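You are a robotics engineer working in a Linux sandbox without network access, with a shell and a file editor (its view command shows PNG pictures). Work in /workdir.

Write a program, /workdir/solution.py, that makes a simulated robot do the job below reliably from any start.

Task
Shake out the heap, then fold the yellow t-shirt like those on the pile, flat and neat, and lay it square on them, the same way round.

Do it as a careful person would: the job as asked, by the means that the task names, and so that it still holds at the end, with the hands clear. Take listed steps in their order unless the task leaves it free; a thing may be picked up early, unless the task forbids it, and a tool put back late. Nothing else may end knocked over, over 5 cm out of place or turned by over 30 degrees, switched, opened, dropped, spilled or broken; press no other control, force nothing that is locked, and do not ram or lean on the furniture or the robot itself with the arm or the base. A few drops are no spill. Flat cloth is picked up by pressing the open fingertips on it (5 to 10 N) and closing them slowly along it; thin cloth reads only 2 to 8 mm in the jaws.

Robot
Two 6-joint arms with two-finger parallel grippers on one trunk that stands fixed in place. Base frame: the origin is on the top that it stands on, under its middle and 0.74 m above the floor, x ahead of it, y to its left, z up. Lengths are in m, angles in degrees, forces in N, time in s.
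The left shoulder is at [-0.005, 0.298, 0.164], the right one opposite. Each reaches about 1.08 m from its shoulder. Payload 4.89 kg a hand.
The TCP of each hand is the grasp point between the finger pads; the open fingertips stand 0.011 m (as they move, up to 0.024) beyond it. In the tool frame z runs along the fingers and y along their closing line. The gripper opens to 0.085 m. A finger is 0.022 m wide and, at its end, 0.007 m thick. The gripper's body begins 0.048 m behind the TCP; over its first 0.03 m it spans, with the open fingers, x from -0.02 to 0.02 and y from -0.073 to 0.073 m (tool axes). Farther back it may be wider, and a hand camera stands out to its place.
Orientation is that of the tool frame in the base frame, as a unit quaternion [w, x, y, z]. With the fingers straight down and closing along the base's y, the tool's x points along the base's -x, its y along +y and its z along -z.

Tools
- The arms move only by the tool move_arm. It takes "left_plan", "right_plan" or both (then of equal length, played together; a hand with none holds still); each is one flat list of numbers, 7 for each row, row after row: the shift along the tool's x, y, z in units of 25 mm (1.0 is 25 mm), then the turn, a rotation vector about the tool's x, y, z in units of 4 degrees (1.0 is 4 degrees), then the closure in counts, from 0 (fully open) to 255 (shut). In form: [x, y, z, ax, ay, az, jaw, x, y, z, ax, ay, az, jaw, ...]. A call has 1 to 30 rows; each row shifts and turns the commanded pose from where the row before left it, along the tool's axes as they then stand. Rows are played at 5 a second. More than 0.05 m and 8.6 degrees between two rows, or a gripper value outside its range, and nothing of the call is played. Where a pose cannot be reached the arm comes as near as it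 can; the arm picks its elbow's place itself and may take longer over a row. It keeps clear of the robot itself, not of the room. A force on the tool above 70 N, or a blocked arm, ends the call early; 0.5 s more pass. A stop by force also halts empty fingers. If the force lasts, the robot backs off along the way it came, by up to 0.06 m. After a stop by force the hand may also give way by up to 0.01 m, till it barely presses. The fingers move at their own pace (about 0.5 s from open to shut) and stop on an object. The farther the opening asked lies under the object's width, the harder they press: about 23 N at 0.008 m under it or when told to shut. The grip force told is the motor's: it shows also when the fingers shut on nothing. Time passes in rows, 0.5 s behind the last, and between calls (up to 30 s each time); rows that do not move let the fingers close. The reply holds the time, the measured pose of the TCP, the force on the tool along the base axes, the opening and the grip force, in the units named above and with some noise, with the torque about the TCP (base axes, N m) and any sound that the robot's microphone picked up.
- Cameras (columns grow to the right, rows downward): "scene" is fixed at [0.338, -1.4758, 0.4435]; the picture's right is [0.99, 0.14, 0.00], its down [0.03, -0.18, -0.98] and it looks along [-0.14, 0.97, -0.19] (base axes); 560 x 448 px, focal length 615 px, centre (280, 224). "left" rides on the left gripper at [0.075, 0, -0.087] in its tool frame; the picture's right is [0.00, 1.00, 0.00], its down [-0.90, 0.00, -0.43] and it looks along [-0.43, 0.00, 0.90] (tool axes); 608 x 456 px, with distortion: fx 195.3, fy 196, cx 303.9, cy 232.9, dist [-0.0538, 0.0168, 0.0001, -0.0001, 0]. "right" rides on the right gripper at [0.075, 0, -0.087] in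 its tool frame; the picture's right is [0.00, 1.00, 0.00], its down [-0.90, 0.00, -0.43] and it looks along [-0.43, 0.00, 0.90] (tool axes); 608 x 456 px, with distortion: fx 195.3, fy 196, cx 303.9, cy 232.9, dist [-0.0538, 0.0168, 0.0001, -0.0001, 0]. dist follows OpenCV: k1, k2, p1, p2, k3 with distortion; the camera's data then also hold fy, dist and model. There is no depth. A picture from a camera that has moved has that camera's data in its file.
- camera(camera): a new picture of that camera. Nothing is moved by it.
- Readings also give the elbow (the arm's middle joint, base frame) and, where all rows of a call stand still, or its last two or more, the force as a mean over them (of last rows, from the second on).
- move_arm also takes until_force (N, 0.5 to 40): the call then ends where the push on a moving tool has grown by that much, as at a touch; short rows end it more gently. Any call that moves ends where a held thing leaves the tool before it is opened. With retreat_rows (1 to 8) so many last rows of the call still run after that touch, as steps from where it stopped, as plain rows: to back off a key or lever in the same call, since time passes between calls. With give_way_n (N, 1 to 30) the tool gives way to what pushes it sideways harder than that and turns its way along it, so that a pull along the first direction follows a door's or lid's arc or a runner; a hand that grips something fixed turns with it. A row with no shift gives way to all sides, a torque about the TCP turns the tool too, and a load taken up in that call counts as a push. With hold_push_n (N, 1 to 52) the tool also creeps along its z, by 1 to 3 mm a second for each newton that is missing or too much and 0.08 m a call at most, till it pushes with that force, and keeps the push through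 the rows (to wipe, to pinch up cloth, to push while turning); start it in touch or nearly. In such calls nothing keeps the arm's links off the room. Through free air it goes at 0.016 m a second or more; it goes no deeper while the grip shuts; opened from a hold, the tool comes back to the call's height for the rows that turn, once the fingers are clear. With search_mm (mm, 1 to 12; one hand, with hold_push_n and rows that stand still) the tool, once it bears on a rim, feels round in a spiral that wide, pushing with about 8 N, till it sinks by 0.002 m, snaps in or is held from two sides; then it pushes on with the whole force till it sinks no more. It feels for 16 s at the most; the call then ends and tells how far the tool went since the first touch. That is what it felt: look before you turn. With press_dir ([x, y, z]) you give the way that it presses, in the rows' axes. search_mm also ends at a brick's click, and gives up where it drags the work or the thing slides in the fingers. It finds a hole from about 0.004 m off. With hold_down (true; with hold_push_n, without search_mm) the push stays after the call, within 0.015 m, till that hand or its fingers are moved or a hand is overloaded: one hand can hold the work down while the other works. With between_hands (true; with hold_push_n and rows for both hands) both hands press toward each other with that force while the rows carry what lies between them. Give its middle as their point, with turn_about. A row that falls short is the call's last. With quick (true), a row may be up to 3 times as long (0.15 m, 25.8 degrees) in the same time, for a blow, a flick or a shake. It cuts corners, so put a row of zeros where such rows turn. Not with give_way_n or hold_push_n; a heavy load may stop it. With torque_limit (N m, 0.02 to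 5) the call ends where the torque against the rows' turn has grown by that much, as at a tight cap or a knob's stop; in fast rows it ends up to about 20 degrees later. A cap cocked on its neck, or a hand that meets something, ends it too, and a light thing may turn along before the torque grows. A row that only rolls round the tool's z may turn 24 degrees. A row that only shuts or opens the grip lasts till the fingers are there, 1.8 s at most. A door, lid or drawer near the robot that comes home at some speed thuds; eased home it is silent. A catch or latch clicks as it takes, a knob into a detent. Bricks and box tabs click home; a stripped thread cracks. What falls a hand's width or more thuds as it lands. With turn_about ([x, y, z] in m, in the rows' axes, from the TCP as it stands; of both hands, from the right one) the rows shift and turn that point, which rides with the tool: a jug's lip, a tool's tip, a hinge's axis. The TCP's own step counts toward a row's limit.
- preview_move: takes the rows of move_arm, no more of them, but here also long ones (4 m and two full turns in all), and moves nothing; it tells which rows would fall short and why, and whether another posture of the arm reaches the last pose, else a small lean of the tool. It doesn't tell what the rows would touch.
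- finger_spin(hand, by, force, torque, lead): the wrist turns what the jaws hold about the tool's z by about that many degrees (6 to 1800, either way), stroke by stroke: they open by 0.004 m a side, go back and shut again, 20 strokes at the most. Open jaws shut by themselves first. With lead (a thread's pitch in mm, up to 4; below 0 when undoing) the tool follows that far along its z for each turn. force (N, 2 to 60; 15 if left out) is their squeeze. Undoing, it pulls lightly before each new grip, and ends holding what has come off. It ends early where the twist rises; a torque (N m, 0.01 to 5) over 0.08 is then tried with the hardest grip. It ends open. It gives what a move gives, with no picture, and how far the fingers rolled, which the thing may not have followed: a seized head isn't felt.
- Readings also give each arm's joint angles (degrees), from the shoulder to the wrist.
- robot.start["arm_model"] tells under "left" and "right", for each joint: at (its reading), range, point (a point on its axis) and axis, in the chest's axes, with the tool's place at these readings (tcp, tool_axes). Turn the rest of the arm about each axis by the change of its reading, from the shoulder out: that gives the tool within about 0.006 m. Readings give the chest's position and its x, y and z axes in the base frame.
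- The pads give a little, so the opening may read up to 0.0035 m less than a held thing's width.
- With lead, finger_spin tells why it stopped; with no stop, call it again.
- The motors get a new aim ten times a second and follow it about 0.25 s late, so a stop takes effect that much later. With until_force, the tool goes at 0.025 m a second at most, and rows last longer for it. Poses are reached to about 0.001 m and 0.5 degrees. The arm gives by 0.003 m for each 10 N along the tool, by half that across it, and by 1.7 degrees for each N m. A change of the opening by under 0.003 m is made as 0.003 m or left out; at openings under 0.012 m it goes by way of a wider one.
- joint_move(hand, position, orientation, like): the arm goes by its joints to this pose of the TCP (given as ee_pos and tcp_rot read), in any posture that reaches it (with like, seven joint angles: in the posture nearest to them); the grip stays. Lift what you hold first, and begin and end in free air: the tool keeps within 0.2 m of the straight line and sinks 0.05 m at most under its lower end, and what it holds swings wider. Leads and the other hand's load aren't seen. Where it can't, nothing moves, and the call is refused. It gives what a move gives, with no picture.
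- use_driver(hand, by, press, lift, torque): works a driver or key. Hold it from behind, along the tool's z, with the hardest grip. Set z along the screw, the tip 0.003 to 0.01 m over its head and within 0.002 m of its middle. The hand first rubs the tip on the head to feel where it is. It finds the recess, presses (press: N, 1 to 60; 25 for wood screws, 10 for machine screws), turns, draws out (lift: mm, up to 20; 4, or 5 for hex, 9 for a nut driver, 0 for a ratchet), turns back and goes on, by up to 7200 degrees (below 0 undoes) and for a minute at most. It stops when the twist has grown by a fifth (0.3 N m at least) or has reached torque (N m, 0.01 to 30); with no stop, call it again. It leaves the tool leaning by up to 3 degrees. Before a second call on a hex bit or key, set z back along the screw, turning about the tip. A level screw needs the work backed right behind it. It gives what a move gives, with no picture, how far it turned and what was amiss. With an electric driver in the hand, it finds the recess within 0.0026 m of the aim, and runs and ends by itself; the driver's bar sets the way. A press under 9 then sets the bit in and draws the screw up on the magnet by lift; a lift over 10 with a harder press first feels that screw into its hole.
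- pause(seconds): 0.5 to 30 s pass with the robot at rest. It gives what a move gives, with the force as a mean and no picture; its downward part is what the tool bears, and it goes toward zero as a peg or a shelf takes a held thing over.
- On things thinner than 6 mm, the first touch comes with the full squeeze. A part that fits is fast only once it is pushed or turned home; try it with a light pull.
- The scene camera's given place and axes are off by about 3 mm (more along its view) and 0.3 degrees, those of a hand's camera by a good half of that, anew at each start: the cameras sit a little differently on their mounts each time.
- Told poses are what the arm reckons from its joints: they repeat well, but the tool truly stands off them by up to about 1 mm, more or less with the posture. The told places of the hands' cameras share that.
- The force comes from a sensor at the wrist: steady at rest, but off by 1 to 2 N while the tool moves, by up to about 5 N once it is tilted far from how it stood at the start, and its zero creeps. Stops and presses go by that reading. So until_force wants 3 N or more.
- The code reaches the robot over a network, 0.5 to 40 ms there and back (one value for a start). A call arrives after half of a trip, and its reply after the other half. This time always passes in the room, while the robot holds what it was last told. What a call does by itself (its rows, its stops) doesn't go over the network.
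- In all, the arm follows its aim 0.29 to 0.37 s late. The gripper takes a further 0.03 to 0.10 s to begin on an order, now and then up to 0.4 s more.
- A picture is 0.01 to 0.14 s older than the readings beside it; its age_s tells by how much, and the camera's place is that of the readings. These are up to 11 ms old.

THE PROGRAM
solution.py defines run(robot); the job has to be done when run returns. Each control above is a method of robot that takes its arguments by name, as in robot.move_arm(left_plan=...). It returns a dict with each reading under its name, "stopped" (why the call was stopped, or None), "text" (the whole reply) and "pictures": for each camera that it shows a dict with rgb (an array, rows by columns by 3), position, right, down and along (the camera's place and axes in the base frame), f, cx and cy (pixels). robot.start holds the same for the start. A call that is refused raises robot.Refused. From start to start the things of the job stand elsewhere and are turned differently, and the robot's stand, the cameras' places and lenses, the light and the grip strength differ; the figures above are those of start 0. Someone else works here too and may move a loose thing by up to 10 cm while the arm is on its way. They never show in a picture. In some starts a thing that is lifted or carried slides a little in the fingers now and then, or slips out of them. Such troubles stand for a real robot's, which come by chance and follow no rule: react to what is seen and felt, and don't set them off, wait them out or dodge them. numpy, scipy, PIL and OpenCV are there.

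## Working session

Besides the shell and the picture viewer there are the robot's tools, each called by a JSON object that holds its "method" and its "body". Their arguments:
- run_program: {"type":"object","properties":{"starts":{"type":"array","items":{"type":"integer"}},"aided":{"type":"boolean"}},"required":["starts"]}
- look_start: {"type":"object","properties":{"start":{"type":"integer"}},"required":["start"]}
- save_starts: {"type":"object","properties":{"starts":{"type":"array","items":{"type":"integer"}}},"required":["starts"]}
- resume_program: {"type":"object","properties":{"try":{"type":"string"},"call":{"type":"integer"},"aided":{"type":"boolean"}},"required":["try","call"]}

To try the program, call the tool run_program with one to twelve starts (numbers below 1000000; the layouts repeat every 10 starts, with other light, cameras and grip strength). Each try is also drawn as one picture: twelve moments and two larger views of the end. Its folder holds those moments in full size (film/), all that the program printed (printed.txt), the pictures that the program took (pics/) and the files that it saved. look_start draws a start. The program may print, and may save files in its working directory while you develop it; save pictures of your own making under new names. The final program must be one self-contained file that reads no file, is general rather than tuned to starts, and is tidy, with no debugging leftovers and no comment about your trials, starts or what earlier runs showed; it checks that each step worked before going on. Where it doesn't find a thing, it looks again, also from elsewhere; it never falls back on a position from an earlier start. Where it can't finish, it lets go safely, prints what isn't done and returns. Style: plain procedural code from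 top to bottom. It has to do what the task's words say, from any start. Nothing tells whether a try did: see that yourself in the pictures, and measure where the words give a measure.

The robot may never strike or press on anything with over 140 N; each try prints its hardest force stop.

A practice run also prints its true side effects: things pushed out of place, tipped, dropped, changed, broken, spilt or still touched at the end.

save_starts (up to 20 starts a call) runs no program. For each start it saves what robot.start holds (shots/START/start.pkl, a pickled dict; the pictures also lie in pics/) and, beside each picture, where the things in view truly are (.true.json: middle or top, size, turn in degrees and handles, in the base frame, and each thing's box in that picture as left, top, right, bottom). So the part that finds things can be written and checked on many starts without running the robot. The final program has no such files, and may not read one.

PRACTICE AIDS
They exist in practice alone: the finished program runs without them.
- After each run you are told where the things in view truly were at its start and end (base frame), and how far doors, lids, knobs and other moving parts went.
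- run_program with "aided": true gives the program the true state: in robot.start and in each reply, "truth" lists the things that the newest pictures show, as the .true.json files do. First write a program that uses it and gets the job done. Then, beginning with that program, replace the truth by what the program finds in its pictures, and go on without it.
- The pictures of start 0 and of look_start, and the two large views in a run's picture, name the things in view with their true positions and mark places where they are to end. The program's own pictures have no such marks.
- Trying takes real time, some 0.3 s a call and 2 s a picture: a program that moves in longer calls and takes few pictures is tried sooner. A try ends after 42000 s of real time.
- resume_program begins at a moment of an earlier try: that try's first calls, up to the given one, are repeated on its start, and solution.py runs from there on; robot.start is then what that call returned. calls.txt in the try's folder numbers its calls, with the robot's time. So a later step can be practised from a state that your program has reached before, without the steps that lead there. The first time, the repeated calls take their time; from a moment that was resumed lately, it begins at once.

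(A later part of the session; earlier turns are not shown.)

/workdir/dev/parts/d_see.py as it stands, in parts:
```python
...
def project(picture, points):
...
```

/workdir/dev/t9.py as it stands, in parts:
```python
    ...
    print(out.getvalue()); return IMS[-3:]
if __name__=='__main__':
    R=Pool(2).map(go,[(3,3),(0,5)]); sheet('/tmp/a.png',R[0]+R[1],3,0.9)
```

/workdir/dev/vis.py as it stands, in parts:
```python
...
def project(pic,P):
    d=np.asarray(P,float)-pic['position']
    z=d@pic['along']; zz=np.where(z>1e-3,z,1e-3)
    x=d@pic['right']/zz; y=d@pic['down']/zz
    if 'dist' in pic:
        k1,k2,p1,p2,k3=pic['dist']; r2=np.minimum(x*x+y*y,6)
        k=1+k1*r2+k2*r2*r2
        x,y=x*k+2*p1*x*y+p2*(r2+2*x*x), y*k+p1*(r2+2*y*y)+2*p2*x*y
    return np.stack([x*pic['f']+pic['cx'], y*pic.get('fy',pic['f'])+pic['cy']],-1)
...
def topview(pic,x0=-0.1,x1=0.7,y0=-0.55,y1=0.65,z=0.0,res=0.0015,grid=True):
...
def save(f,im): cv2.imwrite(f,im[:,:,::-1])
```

```bash
cd /workdir/runs; ls 007_start32 | head -150 | tr '\n' ' '; echo; grep -v "truth {'name': 'folded" 007_start32/printed.txt | cut -c1-260 | sed "s/'name': 'yellow t-shirt', //" | grep -v "take/pinch\|lay_down\|let_go\|lift_and" | head -90
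```

```text
calls.txt film film.png log_002_look_left.pkl log_004_look_left.pkl log_006_still_there_left.pkl log_008_x-pinch_left.pkl log_010_x-pinch_left.pkl log_012_x-pinch_left.pkl log_014_x-lift_and_shake_scene.pkl log_015_x-lift_and_shake_left.pkl log_016_x-lift_and_shake_right.pkl log_018_x-draw_out_scene.pkl log_019_x-draw_out_left.pkl log_020_x-draw_out_right.pkl log_022_x-travel_scene.pkl log_023_x-travel_left.pkl log_024_x-travel_right.pkl log_025_look_right.pkl log_027_x-travel_scene.pkl log_028_x-travel_left.pkl log_029_x-travel_right.pkl log_030_still_there_right.pkl log_032_x-pinch_right.pkl log_034_x-pinch_right.pkl log_036_x-lay_down_scene.pkl log_037_x-lay_down_left.pkl log_038_x-lay_down_right.pkl log_040_x-lay_down_scene.pkl log_041_x-lay_down_left.pkl log_042_x-lay_down_right.pkl log_044_x-lift_and_shake_scene.pkl log_045_x-lift_and_shake_left.pkl log_046_x-lift_and_shake_right.pkl log_048_x-lay_down_scene.pkl log_049_x-lay_down_left.pkl log_050_x-lay_down_right.pkl log_052_x-let_go_scene.pkl log_053_x-let_go_left.pkl log_054_x-let_go_right.pkl log_056_look_left.pkl log_058_still_there_left.pkl log_060_x-pinch_left.pkl log_061_x-pinch_right.pkl log_063_x-pinch_left.pkl log_064_x-pinch_right.pkl log_066_x-lay_down_scene.pkl log_067_x-lay_down_left.pkl log_068_x-lay_down_right.pkl log_070_x-lay_down_scene.pkl log_071_x-lay_down_left.pkl log_072_x-lay_down_right.pkl log_074_x-lift_and_shake_scene.pkl log_075_x-lift_and_shake_left.pkl log_076_x-lift_and_shake_right.pkl log_078_x-lay_down_scene.pkl log_079_x-lay_down_left.pkl log_080_x-lay_down_right.pkl log_082_x-let_go_scene.pkl log_083_x-let_go_left.pkl log_084_x-let_go_right.pkl log_086_look_left.pkl log_088_still_there_left.pkl log_090_x-pinch_left.pkl log_091_x-pinch_right.pkl log_093_x-pinch_left.pkl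 log_094_x-pinch_right.pkl log_096_x-lift_and_shake_scene.pkl log_097_x-lift_and_shake_left.pkl log_098_x-lift_and_shake_right.pkl log_100_x-lay_down_scene.pkl log_101_x-lay_down_left.pkl log_102_x-lay_down_right.pkl log_104_x-let_go_scene.pkl log_105_x-let_go_left.pkl log_106_x-let_go_right.pkl log_108_look_left.pkl log_110_still_there_left.pkl log_112_x-pinch_left.pkl log_113_x-pinch_right.pkl log_115_x-pinch_left.pkl log_116_x-pinch_right.pkl log_118_x-fold_over_scene.pkl log_119_x-fold_over_left.pkl log_120_x-fold_over_right.pkl log_122_x-let_go_scene.pkl log_123_x-let_go_left.pkl log_124_x-let_go_right.pkl log_126_look_left.pkl log_128_still_there_left.pkl log_130_x-pinch_left.pkl log_131_x-pinch_right.pkl log_133_x-pinch_left.pkl log_134_x-pinch_right.pkl log_136_x-fold_over_scene.pkl log_137_x-fold_over_left.pkl log_138_x-fold_over_right.pkl log_140_x-let_go_scene.pkl log_141_x-let_go_left.pkl log_142_x-let_go_right.pkl log_144_look_left.pkl log_146_still_there_left.pkl log_148_x-pinch_left.pkl log_149_x-pinch_right.pkl log_151_x-pinch_left.pkl log_152_x-pinch_right.pkl log_154_x-fold_over_scene.pkl log_155_x-fold_over_left.pkl log_156_x-fold_over_right.pkl log_158_x-let_go_scene.pkl log_159_x-let_go_left.pkl log_160_x-let_go_right.pkl log_162_look_left.pkl log_164_look_left.pkl log_166_still_there_right.pkl log_168_x-pinch_right.pkl log_170_x-pinch_right.pkl log_172_x-pinch_right.pkl log_174_x-draw_onto_pile_scene.pkl log_175_x-draw_onto_pile_left.pkl log_176_x-draw_onto_pile_right.pkl log_178_x-draw_onto_pile_scene.pkl log_179_x-draw_onto_pile_left.pkl log_180_x-draw_onto_pile_right.pkl log_182_x-let_go_scene.pkl log_183_x-let_go_right.pkl log_185_end_scene.pkl log_186_end_left.pkl pics printed.txt solution.py 
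{'GAP': 0.04, 'BITE': 0.042, 'STROKE': 0.025, 'CLOSING_ROWS': 3, 'PACKET_BITE': 0.01, 'FRONT': False}
   2.1     9 #2      truth {'centre': [0.166, -0.209, 0.03], 'top_z': 0.097, 'own_corners': [[0.203, -0.225, 0.001], [0.151, -0.228, 0.001], [0.053, -0.229, 0.001], [0.206, -0.15, 0.001]], 'lies_open': 0.2, 'neck': [0.147, -0.223, 0.0
   2.1     9 #2      pile {'heading': -4.899, 'back': [-0.016, 0.19], 'length': 0.214, 'width': 0.177, 'centre': [0.09, 0.181], 'ragged': 0.002, 'fill': 0.953}
   5.2    20 #4      truth {'centre': [0.166, -0.209, 0.03], 'top_z': 0.097, 'own_corners': [[0.203, -0.225, 0.001], [0.151, -0.228, 0.001], [0.053, -0.229, 0.001], [0.206, -0.15, 0.001]], 'lies_open': 0.2, 'neck': [0.147, -0.223, 0.0
   5.2    21 #4      fit [  0.221  -0.094 376.516] 108.5 mm red 0 area 0.0290
   5.2    31 #4      fit [  0.256  -0.07    8.586 182.389  -0.008] 52.6 mm red 0 area 0.0290
   5.2    31 #4      span 0.124
   5.2    31 #4   >> draw_out
  23.7   565 #17      draw_out 13 | l [0.4522, 0.4036, 0.0484] F [0.0, -0.2, 0.1] 0.0032 | r [0.1698, -0.8404, 0.3721] F [-0.2, -0.3, -0.8] 0.0400
  28.2   820 #21      look/travel 16 | l [0.4527, 0.4039, 0.0486] F [-0.3, -0.1, 0.0] 0.0032 | r [0.4961, 0.1464, 0.4219] F [-0.9, -1.1, -0.2] 0.0848
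  28.2   838 #25     truth {'centre': [0.455, 0.161, 0.019], 'top_z': 0.069, 'own_corners': [[0.499, -0.034, 0.003], [0.468, 0.132, 0.001], [0.452, 0.403, 0.026], [0.397, -0.012, 0.006]], 'lies_open': 0.42, 'neck': [0.357, 0.231, 0.00
  28.2   838 #25     span 0.452
  28.2   838 #25  >> spread_between_ends [0.498, -0.05]
  31.4  1029 #26      take/travel 7 | l [0.4528, 0.4034, 0.0485] F [-0.3, -0.2, -0.1] 0.0032 | r [0.4974, -0.0299, 0.0973] F [0.5, 0.1, -0.1] 0.0599
  52.3  2035 #56     truth {'centre': [0.499, -0.109, 0.009], 'top_z': 0.034, 'own_corners': [[0.497, -0.36, 0.002], [0.415, -0.134, 0.002], [0.576, 0.122, 0.002], [0.326, -0.194, 0.003]], 'lies_open': 0.51, 'neck': [0.438, 0.029, 0.0
  52.3  2036 #56     fit [  0.35    0.045 130.327] 56.8 mm red 856 area 0.0747
  52.3  2037 #56     fit [  0.419   0.033 133.385  51.526   0.18 ] 7.9 mm red 856 area 0.0747
  52.3  2037 #56  >> lay_sideways [0.419, 0.033, 133.385, 51.526, 0.18] -1
  83.9  2960 #86     truth {'centre': [0.408, -0.098, 0.006], 'top_z': 0.033, 'own_corners': [[0.588, -0.263, 0.004], [0.339, -0.325, 0.003], [0.166, -0.058, 0.001], [0.602, 0.054, 0.014]], 'lies_open': 0.82, 'neck': [0.377, 0.052, 0.
  83.9  2960 #86     fit [  0.352   0.096 103.452] 18.3 mm red 0 area 0.1214
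  83.9  2960 #86  >> lay_sideways [0.352, 0.096, 103.452] 1
 112.5  3715 #108    truth {'centre': [0.414, -0.092, 0.005], 'top_z': 0.031, 'own_corners': [[0.568, -0.274, 0.009], [0.344, -0.326, 0.008], [0.146, -0.056, 0.004], [0.605, 0.058, 0.005]], 'lies_open': 0.9, 'neck': [0.361, 0.087, 0.0
 112.5  3715 #108    fit [  0.356   0.102 104.1  ] 9.0 mm red 0 area 0.1352
 112.5  3715 #108 >> fold_over [[0.181, -0.061], [0.377, -0.299]] [[0.394, -0.007], [0.335, -0.31]] 40
 127.8  4340 #117     fold_over 15 | l [0.4096, -0.0039, 0.033] F [1.2, 0.6, 1.2] 0.0041 | r [0.3497, -0.306, 0.0321] F [2.4, -1.5, -0.6] 0.0041
 133.2  4441 #126    truth {'centre': [0.421, -0.095, 0.006], 'top_z': 0.03, 'own_corners': [[0.575, -0.289, 0.002], [0.335, -0.323, 0.017], [0.401, 0.001, 0.021], [0.594, 0.053, 0.007]], 'lies_open': 0.75, 'neck': [0.345, 0.084, 0.00
 133.2  4441 #126 >> fold_over [[0.562, 0.028], [0.539, -0.283]] [[0.371, -0.016], [0.527, -0.286]] 40
 149.3  4985 #135     fold_over 13 | l [0.3566, -0.0212, 0.032] F [-1.4, -1.1, -1.1] 0.0043 | r [0.5123, -0.2879, 0.0319] F [-2.0, 0.2, -2.2] 0.0043
 154.1  5076 #144    truth {'centre': [0.392, -0.101, 0.008], 'top_z': 0.036, 'own_corners': [[0.532, -0.289, 0.019], [0.377, -0.328, 0.021], [0.396, 0.0, 0.016], [0.352, -0.01, 0.02]], 'lies_open': 0.52, 'neck': [0.335, 0.083, 0.002]
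 154.1  5076 #144    strip {'heading': 106.036, 'back': [0.447, -0.316], 'length': 0.425, 'width': 0.185, 'centre': [0.388, -0.112], 'ragged': 0.015, 'fill': 0.983}
 154.1  5076 #144 >> fold_over [[0.274, 0.022], [0.414, 0.062]] [[0.363, -0.288], [0.503, -0.248]] 32
 171.2  5612 #153     fold_in_half/fold_over 18 | l [0.3619, -0.2985, 0.0432] F [1.0, 0.9, 0.7] 0.0049 | r [0.5104, -0.2598, 0.0417] F [-1.3, 1.2, -0.2] 0.0043
 175.4  5731 #162    truth {'centre': [0.423, -0.205, 0.014], 'top_z': 0.042, 'own_corners': [[0.488, -0.294, 0.016], [0.386, -0.32, 0.01], [0.463, -0.213, 0.022], [0.458, -0.161, 0.014]], 'lies_open': 0.27, 'neck': [0.453, -0.303, 0.
 175.4  5731 #162    packet {'heading': -75.343, 'back': [0.393, -0.117], 'length': 0.204, 'width': 0.19, 'centre': [0.419, -0.215], 'ragged': 0.003, 'fill': 0.957} True
 178.6  5742 #164    truth {'centre': [0.423, -0.205, 0.014], 'top_z': 0.042, 'own_corners': [[0.488, -0.294, 0.016], [0.386, -0.32, 0.01], [0.463, -0.213, 0.022], [0.458, -0.161, 0.014]], 'lies_open': 0.27, 'neck': [0.453, -0.303, 0.
 178.6  5742 #164    pile {'heading': -4.865, 'back': [-0.016, 0.19], 'length': 0.214, 'width': 0.177, 'centre': [0.09, 0.181], 'ragged': 0.002, 'fill': 0.956}
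 178.6  5742 #164 >> draw_onto_pile
 197.8  6386 #173     draw_onto_pile 17 | l [0.1598, 0.8558, 0.3726] F [0.1, 0.0, -0.3] 0.0397 | r [0.366, 0.238, 0.0476] F [1.9, -1.0, -0.9] 0.0059
 202.0  6618 #177     draw_onto_pile 17 | l [0.1676, 0.8456, 0.3724] F [-0.2, 1.1, -0.2] 0.0397 | r [-0.0035, 0.1879, 0.0774] F [0.1, -1.1, -1.6] 0.0059
 206.4  6694 #184     look/travel 14 | l [0.1799, 0.7472, 0.3603] F [0.4, 0.7, -0.4] 0.0853 | r [0.0261, 0.1341, 0.1719] F [-0.2, -0.1, -1.8] 0.0400 right hand out of reach, approached as far as the arm can: row 2 (row 2: the arm would meet the robot's body; s
 206.4  6694 #184 travel TROUBLE a hand did not get to its place
 206.4  6694 #184 look TROUBLE a hand did not get to its place
TIME UP before a hand did not get to its place
 206.4  6696 #185    truth {'centre': [0.083, 0.182, 0.055], 'top_z': 0.081, 'own_corners': [[0.194, 0.204, 0.057], [0.185, 0.107, 0.053], [0.109, 0.218, 0.065], [0.059, 0.233, 0.053]], 'lies_open': 0.27, 'neck': [0.178, 0.165, 0.054]
 206.4  6698 #186    truth {'centre': [0.083, 0.182, 0.055], 'top_z': 0.081, 'own_corners': [[0.194, 0.204, 0.057], [0.185, 0.107, 0.053], [0.109, 0.218, 0.065], [0.059, 0.233, 0.053]], 'lies_open': 0.27, 'neck': [0.178, 0.165, 0.054]
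 206.4  6698 #186 end
```

View /workdir/runs/007_start32/film.png

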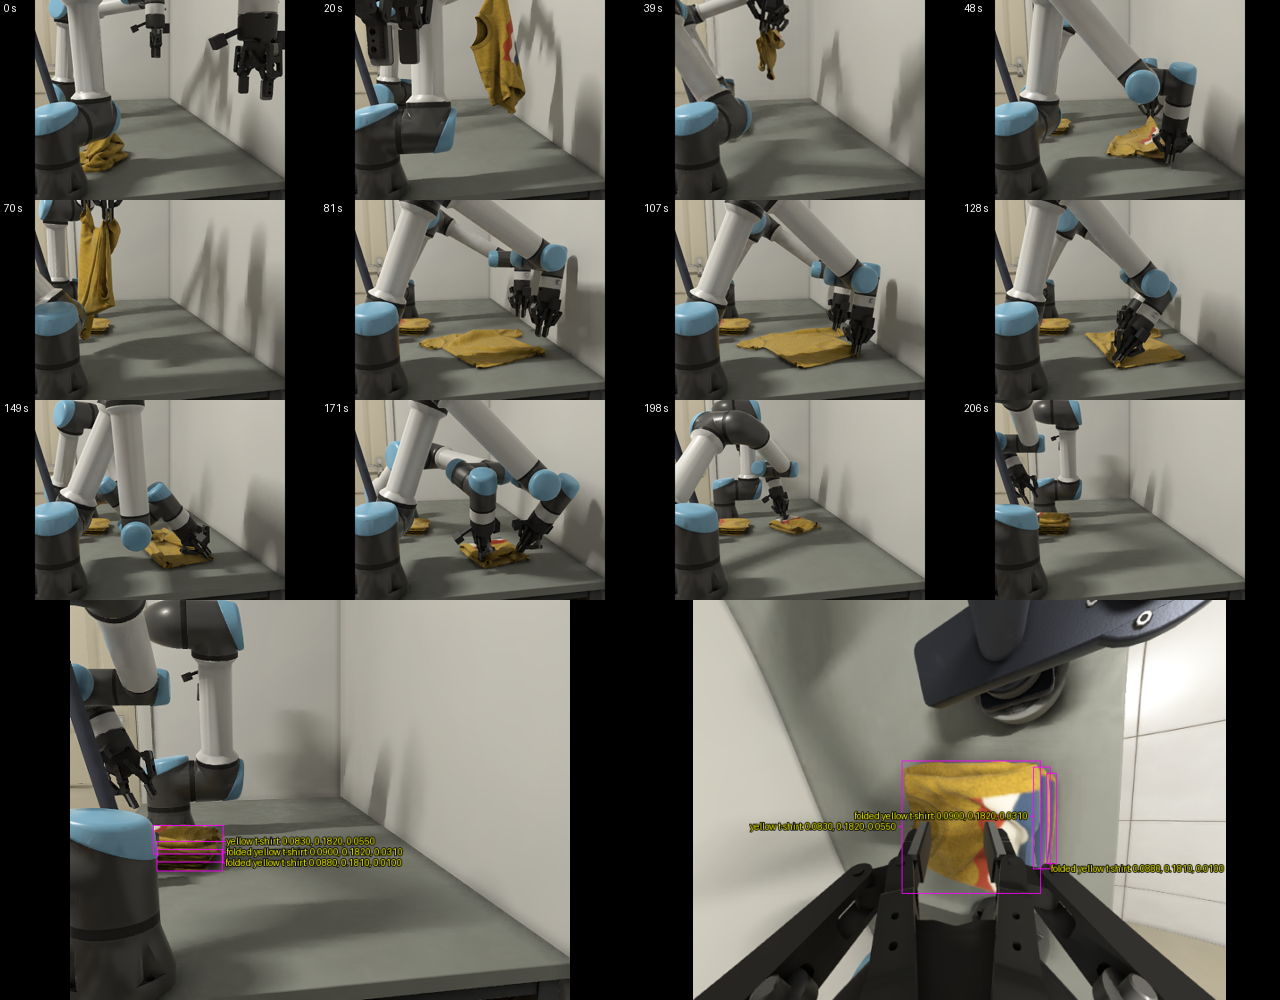

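```bash
cd /workdir/dev; cat > lv.py <<'EOF'
"""viewer of the practice logs"""
import vis,glob,pickle,cv2,numpy as np,sys,re
def load(f):
    d=pickle.load(open(f,'rb')); p=d['pic']; p['rgb']=cv2.imdecode(p['png'],1)[:,:,::-1].copy()
    for k in('position','right','down','along'): p[k]=np.array(p[k])
    d['n']=int(re.search(r'log_(\d+)',f).group(1)); d['f']=f
    d['shirt']=next((t for t in d['truth'] or [] if t['name']=='yellow t-shirt'),None); return d
def logs(run,pat='*'): return sorted(glob.glob('/workdir/runs/%s/log_*_%s.pkl'%(run,pat)))
def top(d,box=(0.08,0.7,-0.42,0.22),res=0.002,z=0.005,label='',marks=True):
    x0,x1,y0,y1=box; im=vis.topview(d['pic'],x0,x1,y0,y1,z=z,res=res,grid=False)[:round((x1-x0)/res),:round((y1-y0)/res)].copy()
    t=d['shirt']
    if t and marks:
        for p,n in zip(t['own_corners']+[t['neck']],['H0','H1','S0','S1','N']):
            c=(int((p[1]-y0)/res),int((p[0]-x0)/res)); cv2.circle(im,c,2,(255,0,255),-1); cv2.putText(im,n,(c[0]+3,c[1]),0,0.35,(255,0,255))
    cv2.putText(im,label,(3,12),0,0.45,(0,0,255)); return im
def sheet(f,ims,n):
    h=max(i.shape[0] for i in ims); w=max(i.shape[1] for i in ims); ims=[np.pad(i,((0,h-i.shape[0]),(0,w-i.shape[1]),(0,0))) for i in ims]
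    ims+=[np.zeros_like(ims[0])]*(-len(ims)%n); vis.save(f,np.concatenate([np.concatenate(ims[i:i+n],1) for i in range(0,len(ims),n)],0))
if __name__=='__main__':
    ims=[]
    for run in sys.argv[1:]:
        for f in logs(run,'look_*')[2:]:
            d=load(f)
            if d['pic']['position'][0]>0.3: ims.append(top(d,(0.08,0.7,-0.42,0.2) if d['pic']['position'][1]<0.08 else (0.08,0.7,-0.14,0.48),label='%s #%d'%(run[-2:],d['n'])))
    sheet('/tmp/a.png',ims,6)
EOF
python lv.py 007_start25 007_start31 007_start32
```

```text
(no output)
```

View /tmp/a.png

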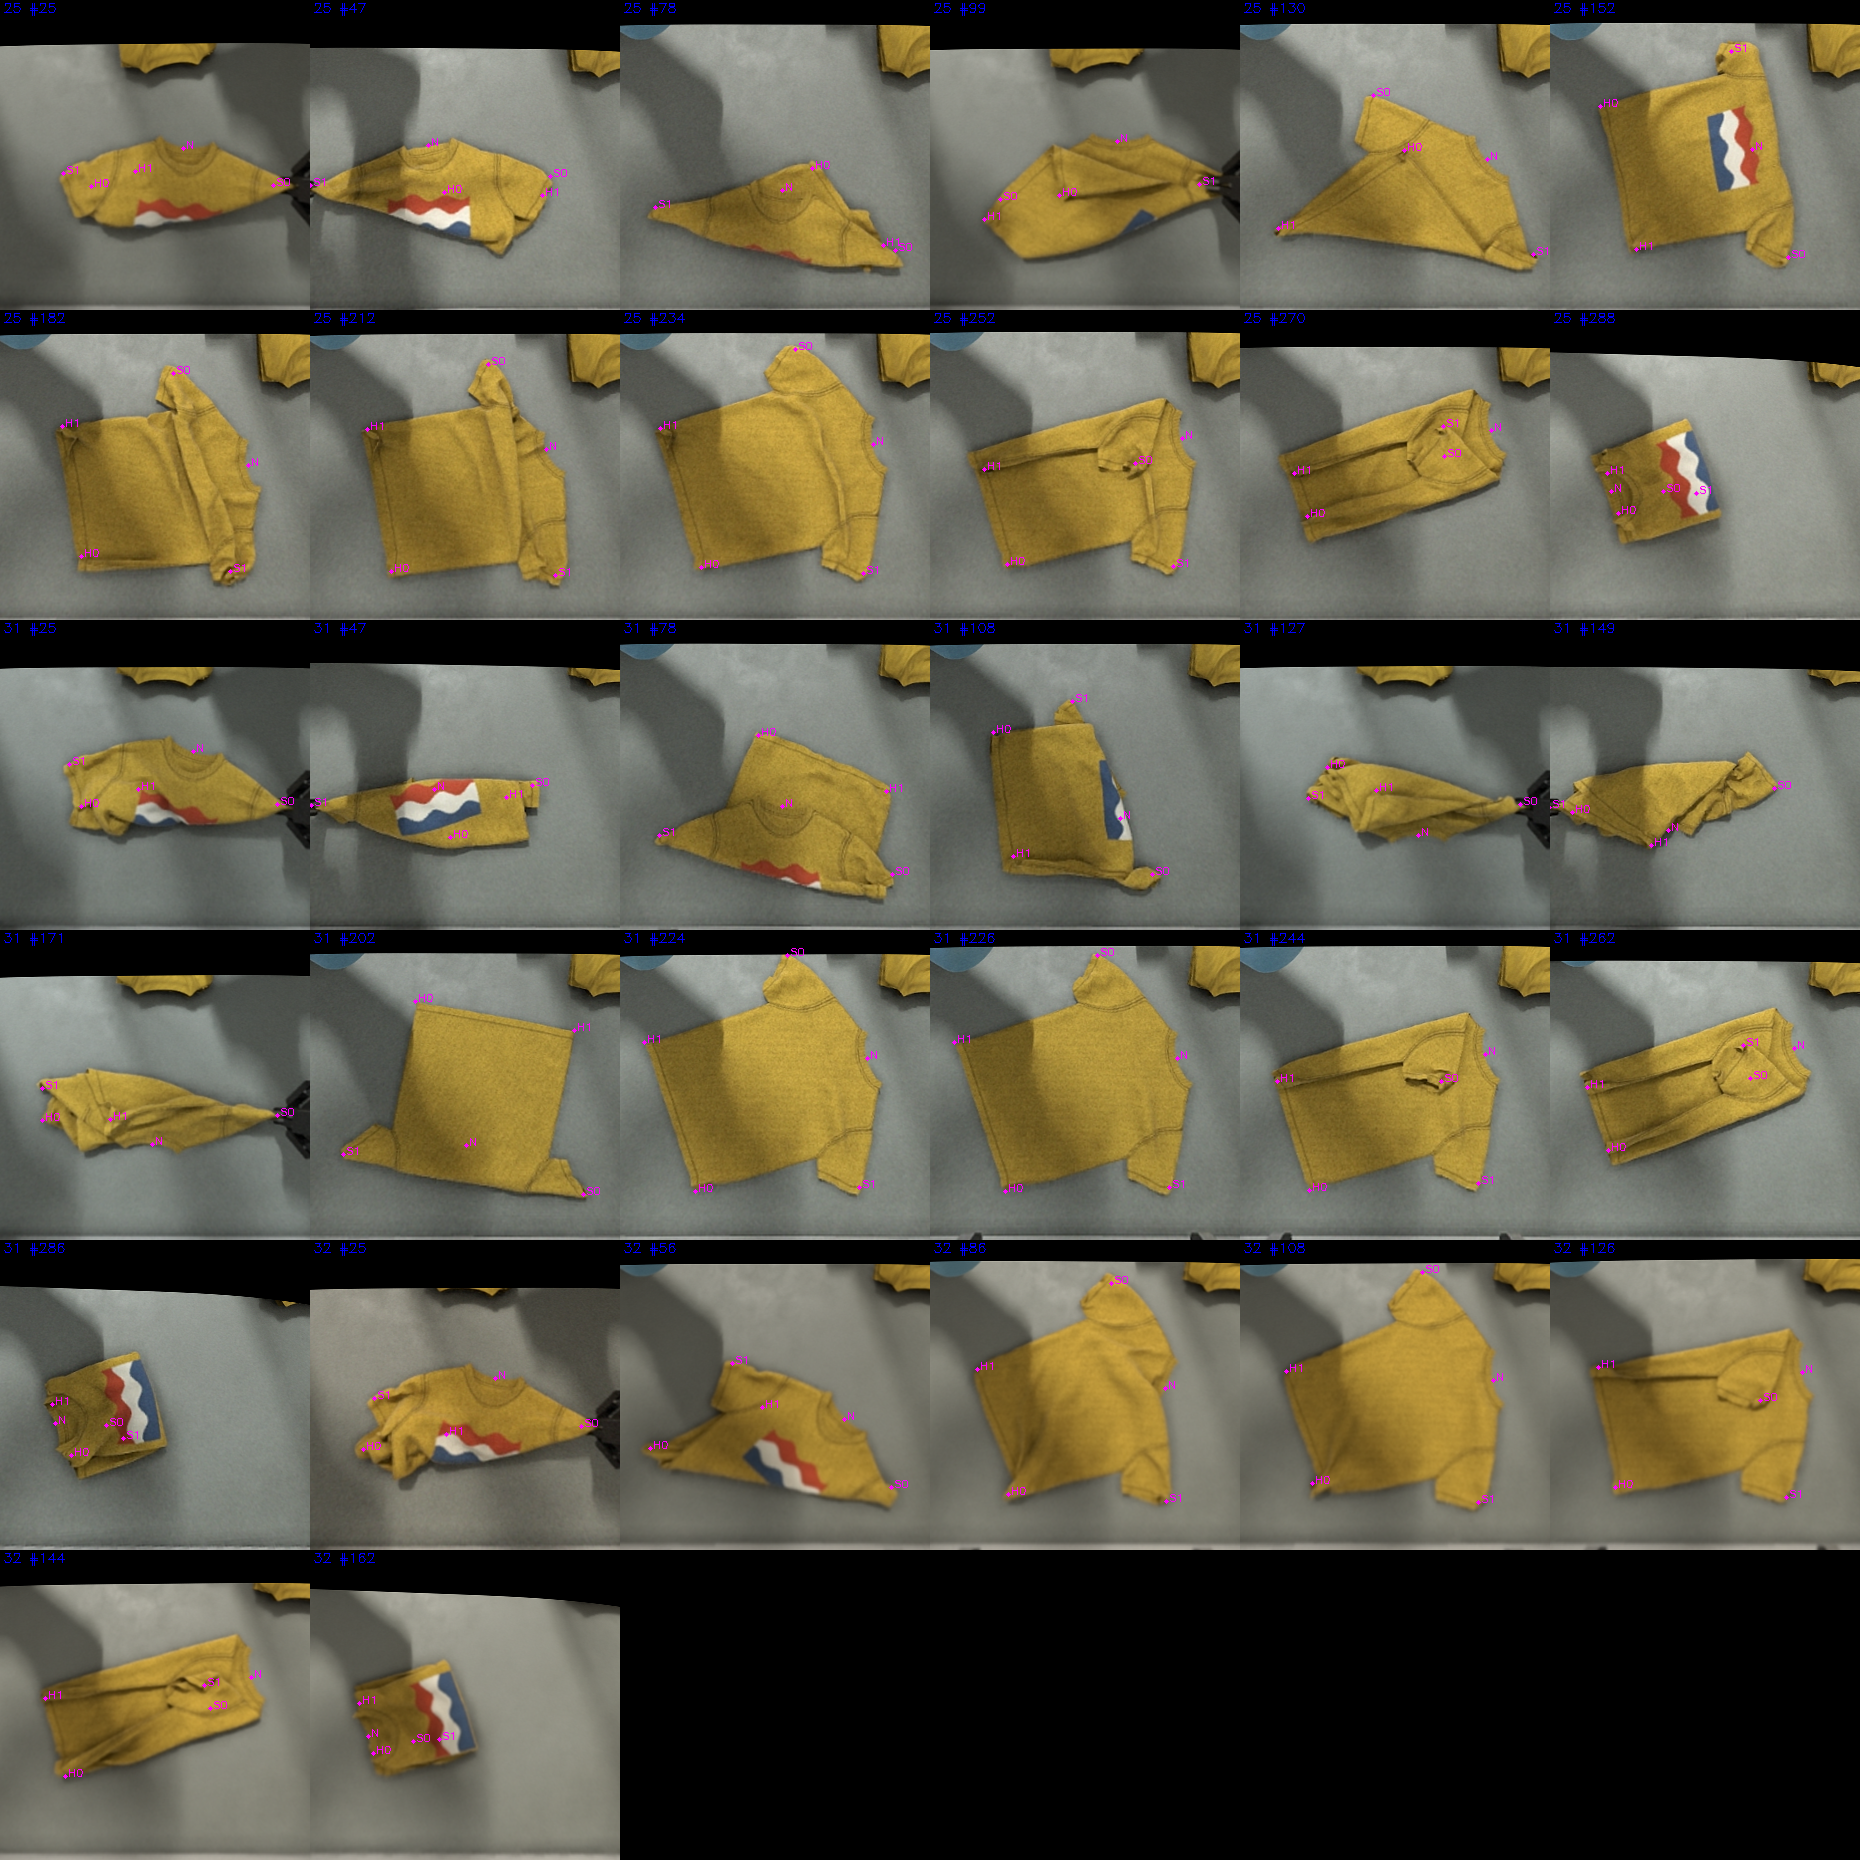

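```bash
cd /workdir/dev; python lv.py 007_start33 007_start34 007_start35 007_start27; cp /tmp/a.png /tmp/b.png; python lv.py 007_start28 007_start30
```

```text
(no output)
```

View /tmp/b.png

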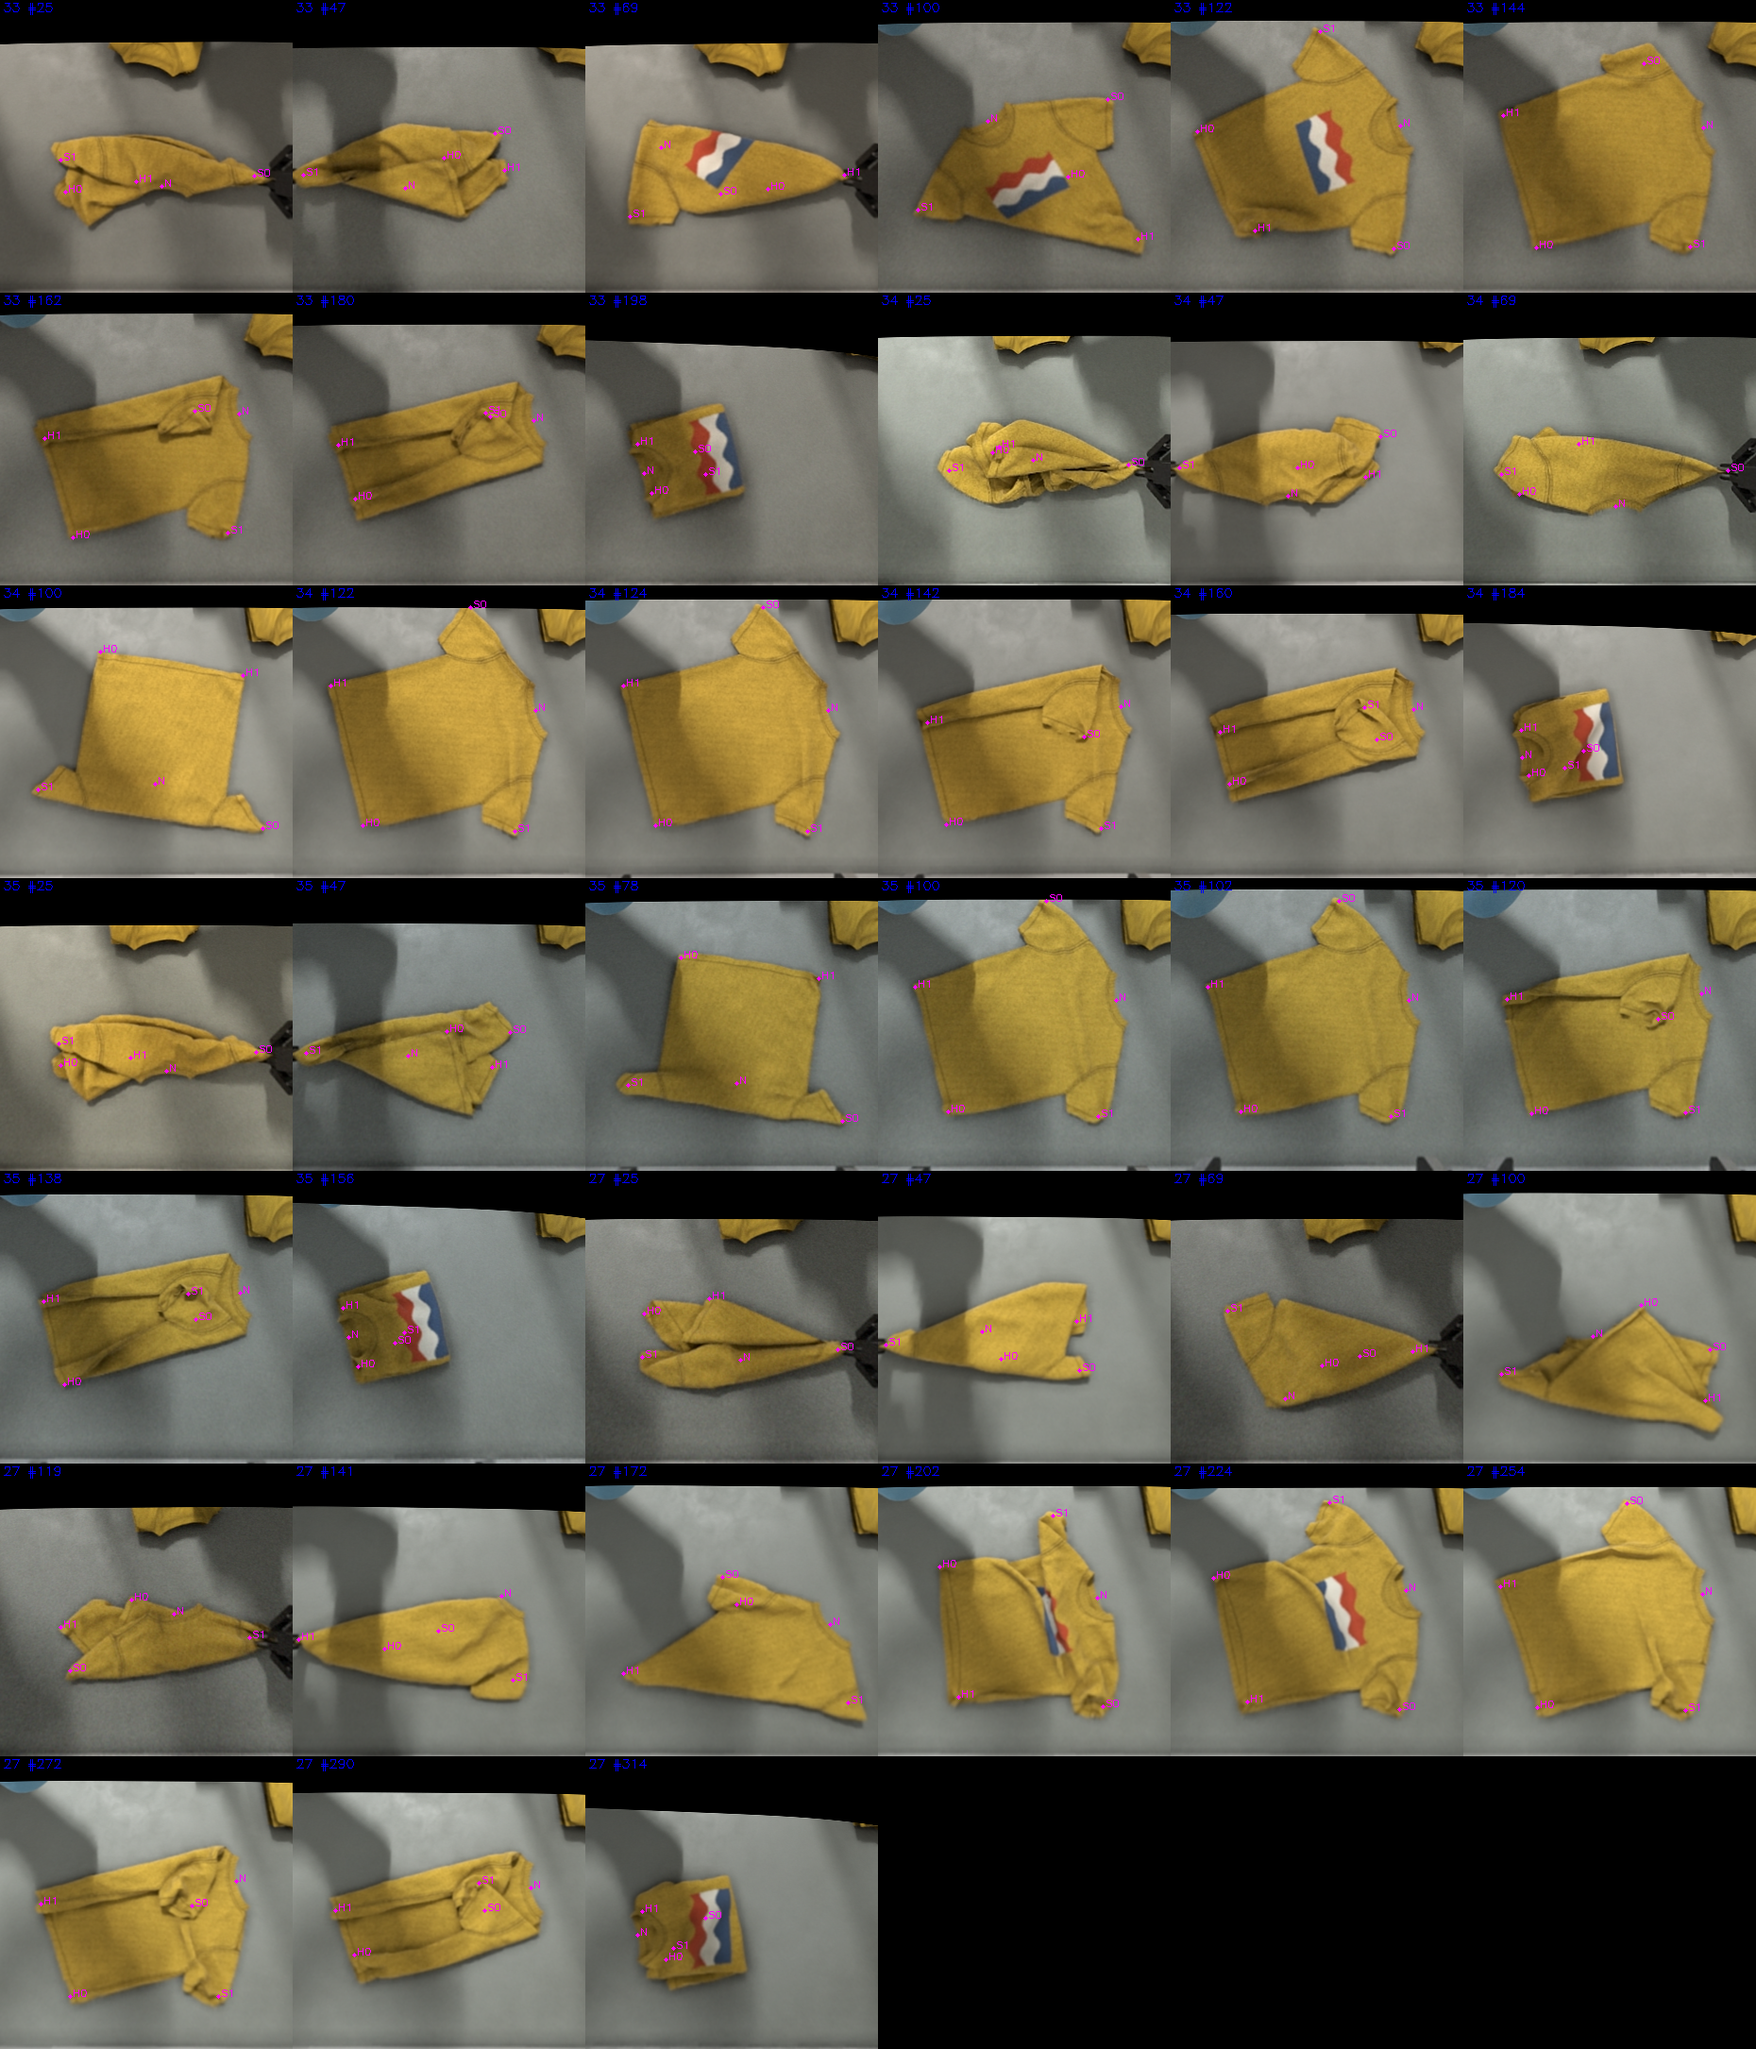

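View /tmp/a.png

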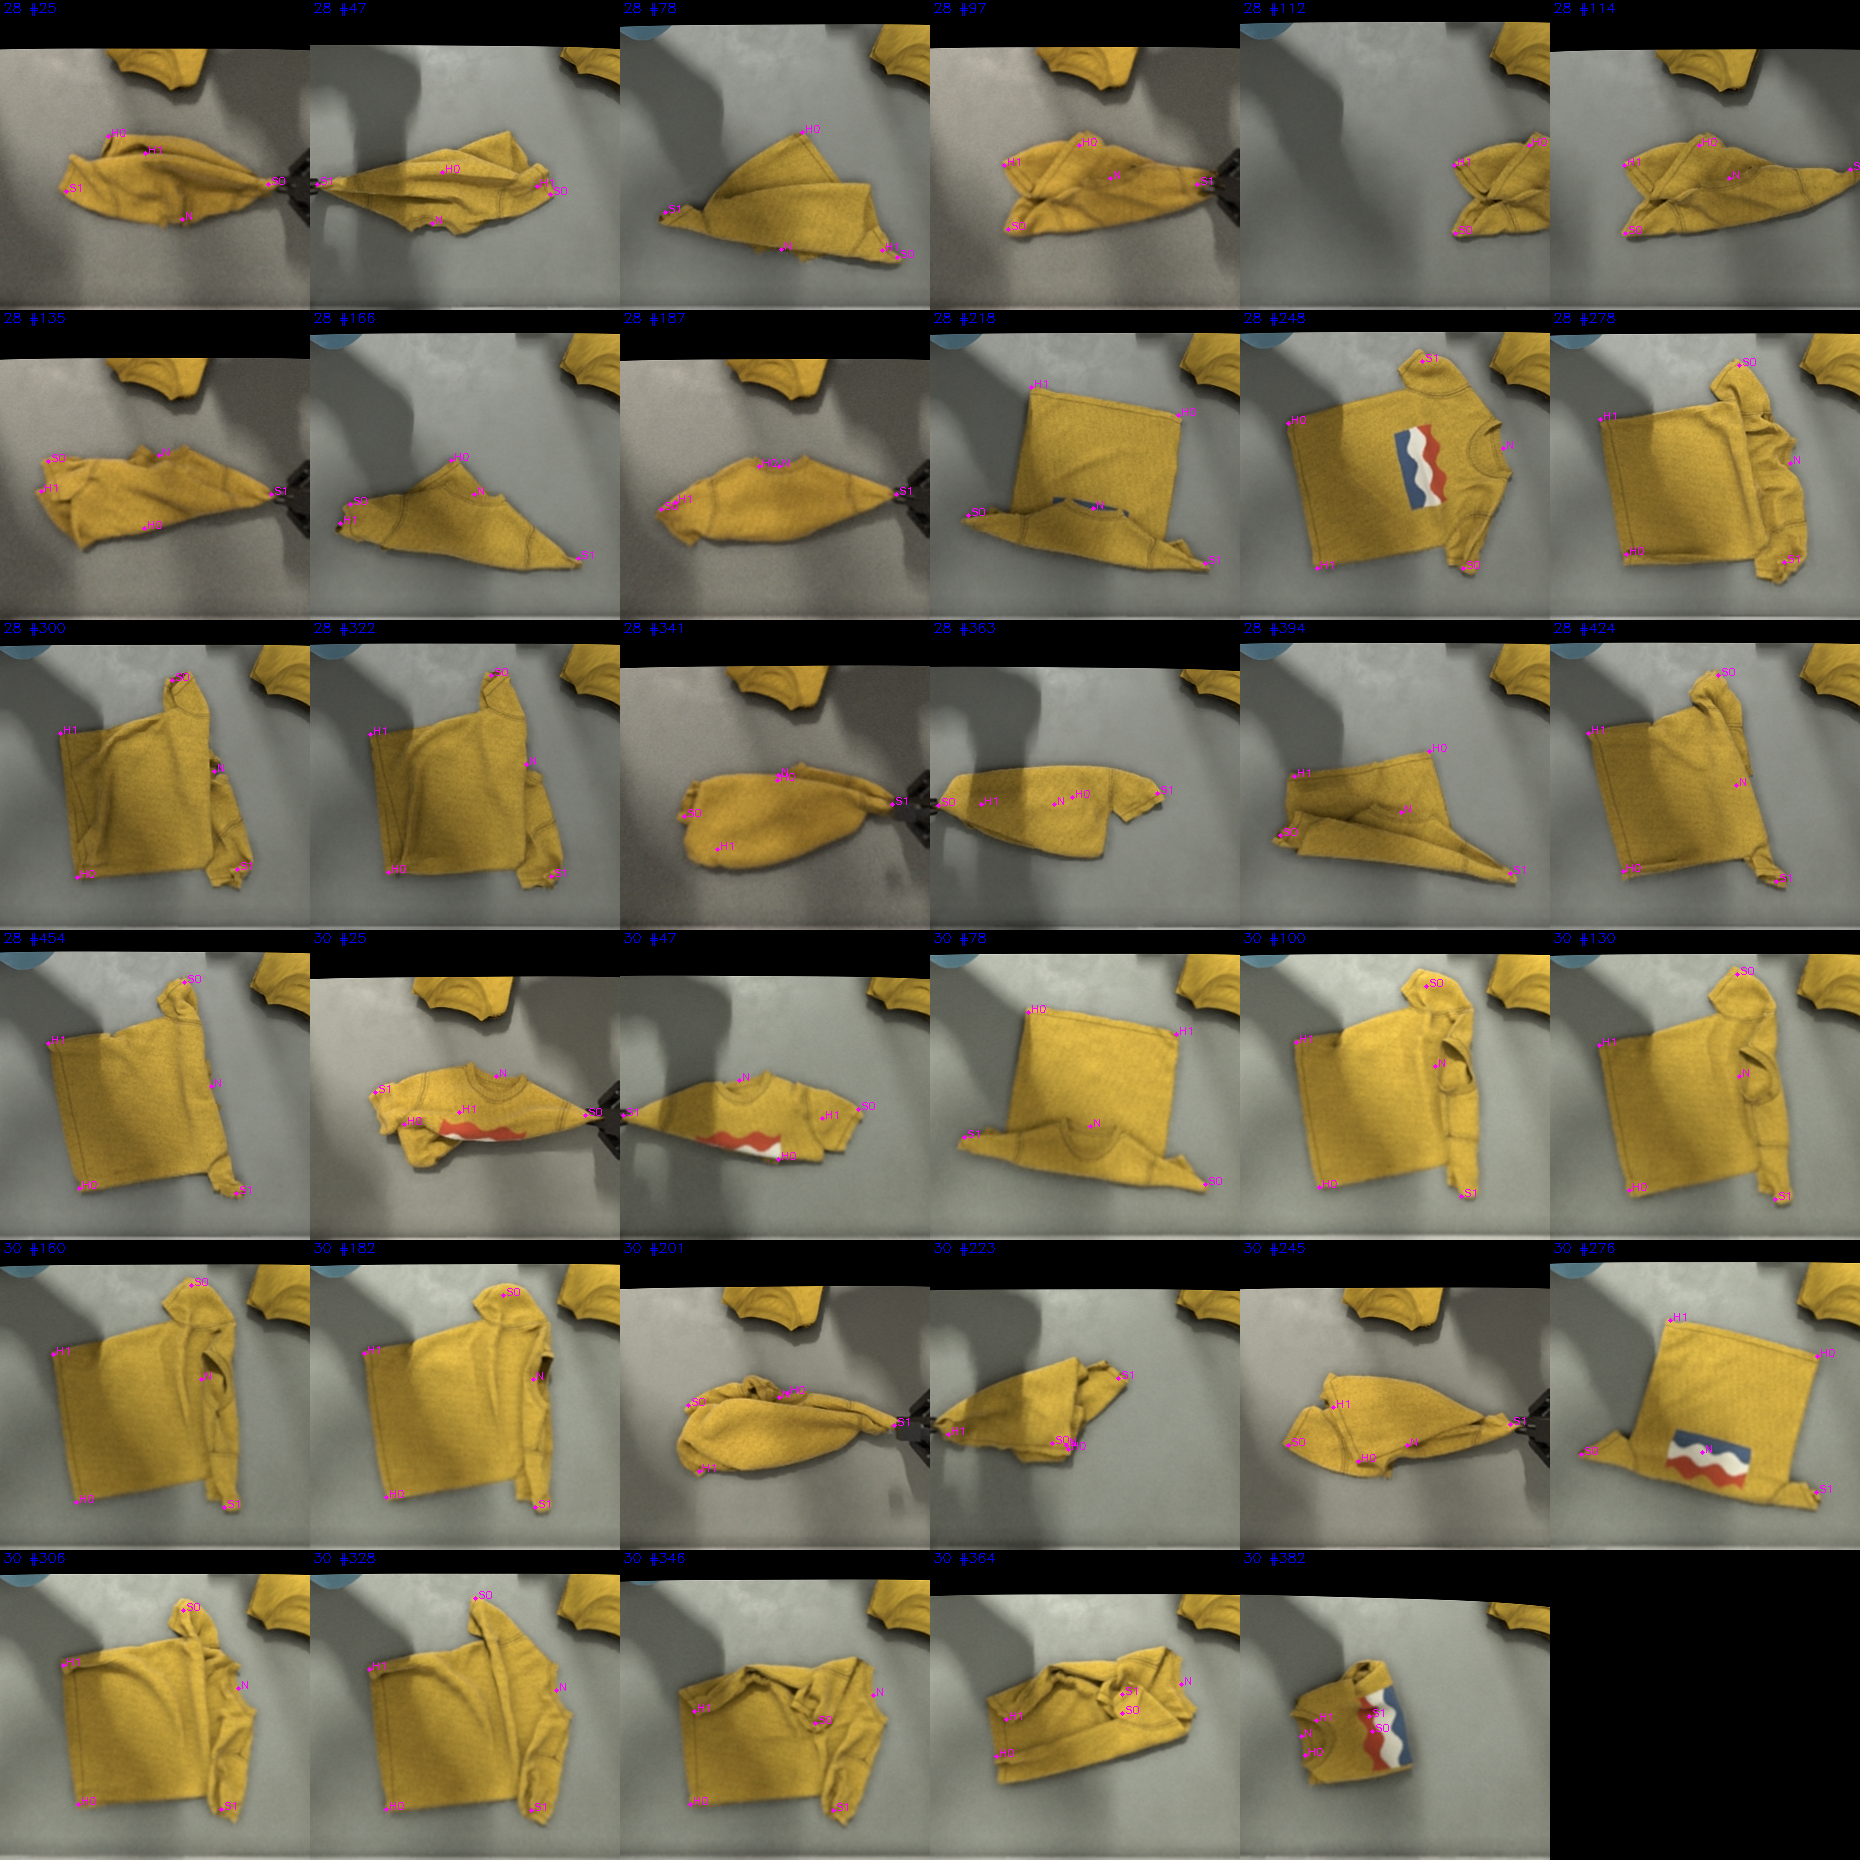

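```bash
cd /workdir/dev; cat > v2.py <<'EOF'
from lv import *
ims=[]
for k in (25,31,32,33,34,35):
    run='007_start%d'%k
    fs=[f for f in logs(run,'*') if 'draw_onto' in f or 'let_go' in f or 'end' in f]
    L=[load(f) for f in logs(run,'look_*')]
    pk=[d for d in L if d['pic']['position'][0]>0.3][-1]
    c=pk['shirt']['centre']
    ims.append(top(pk,(c[0]-0.15,c[0]+0.15,c[1]-0.15,c[1]+0.15),0.001,0.02,'%d top %.3f'%(k,pk['shirt']['top_z']),False))
    for f in [f for f in fs if 'draw_onto' in f and 'scene' in f][:1]:
        d=load(f); u=vis.project(d['pic'],d['shirt']['centre']).astype(int); ims.append(cv2.resize(d['pic']['rgb'][u[1]-60:u[1]+40,u[0]-50:u[0]+50],(300,300),interpolation=cv2.INTER_CUBIC))
    d=load([f for f in fs if 'draw_onto' in f and 'right' in f][0]); ims.append(d['pic']['rgb'][30:330,154:454])
    d=load([f for f in fs if 'scene' in f][-1]); u=vis.project(d['pic'],d['shirt']['centre']).astype(int); ims.append(cv2.resize(d['pic']['rgb'][u[1]-50:u[1]+50,u[0]-50:u[0]+50],(300,300),interpolation=cv2.INTER_CUBIC))
    d=load([f for f in fs if 'right' in f][-1]); c=d['pile']['centre']; ims.append(top(d,(c[0]-0.15,c[0]+0.15,c[1]-0.15,c[1]+0.15),0.001,0.062,'top %.3f'%d['shirt']['top_z'],False))
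sheet('/tmp/a.png',ims,5)
EOF
python v2.py
```

```text
Traceback (most recent call last):
  File "/workdir/dev/v2.py", line 11, in <module>
    d=load(f); u=vis.project(d['pic'],d['shirt']['centre']).astype(int); ims.append(cv2.resize(d['pic']['rgb'][u[1]-60:u[1]+40,u[0]-50:u[0]+50],(300,300),interpolation=cv2.INTER_CUBIC))
                                                                                    ~~~~~~~~~~^^^^^^^^^^^^^^^^^^^^^^^^^^^^^^^^^^^^^^^^^^^^^^^^^^^^^^^^^^^^^^^^^^^^^^^^^^^^^^^^^^^^^^^^^^
cv2.error: OpenCV(4.12.0) /io/opencv/modules/imgproc/src/resize.cpp:4208: error: (-215:Assertion failed) !ssize.empty() in function 'resize'
```

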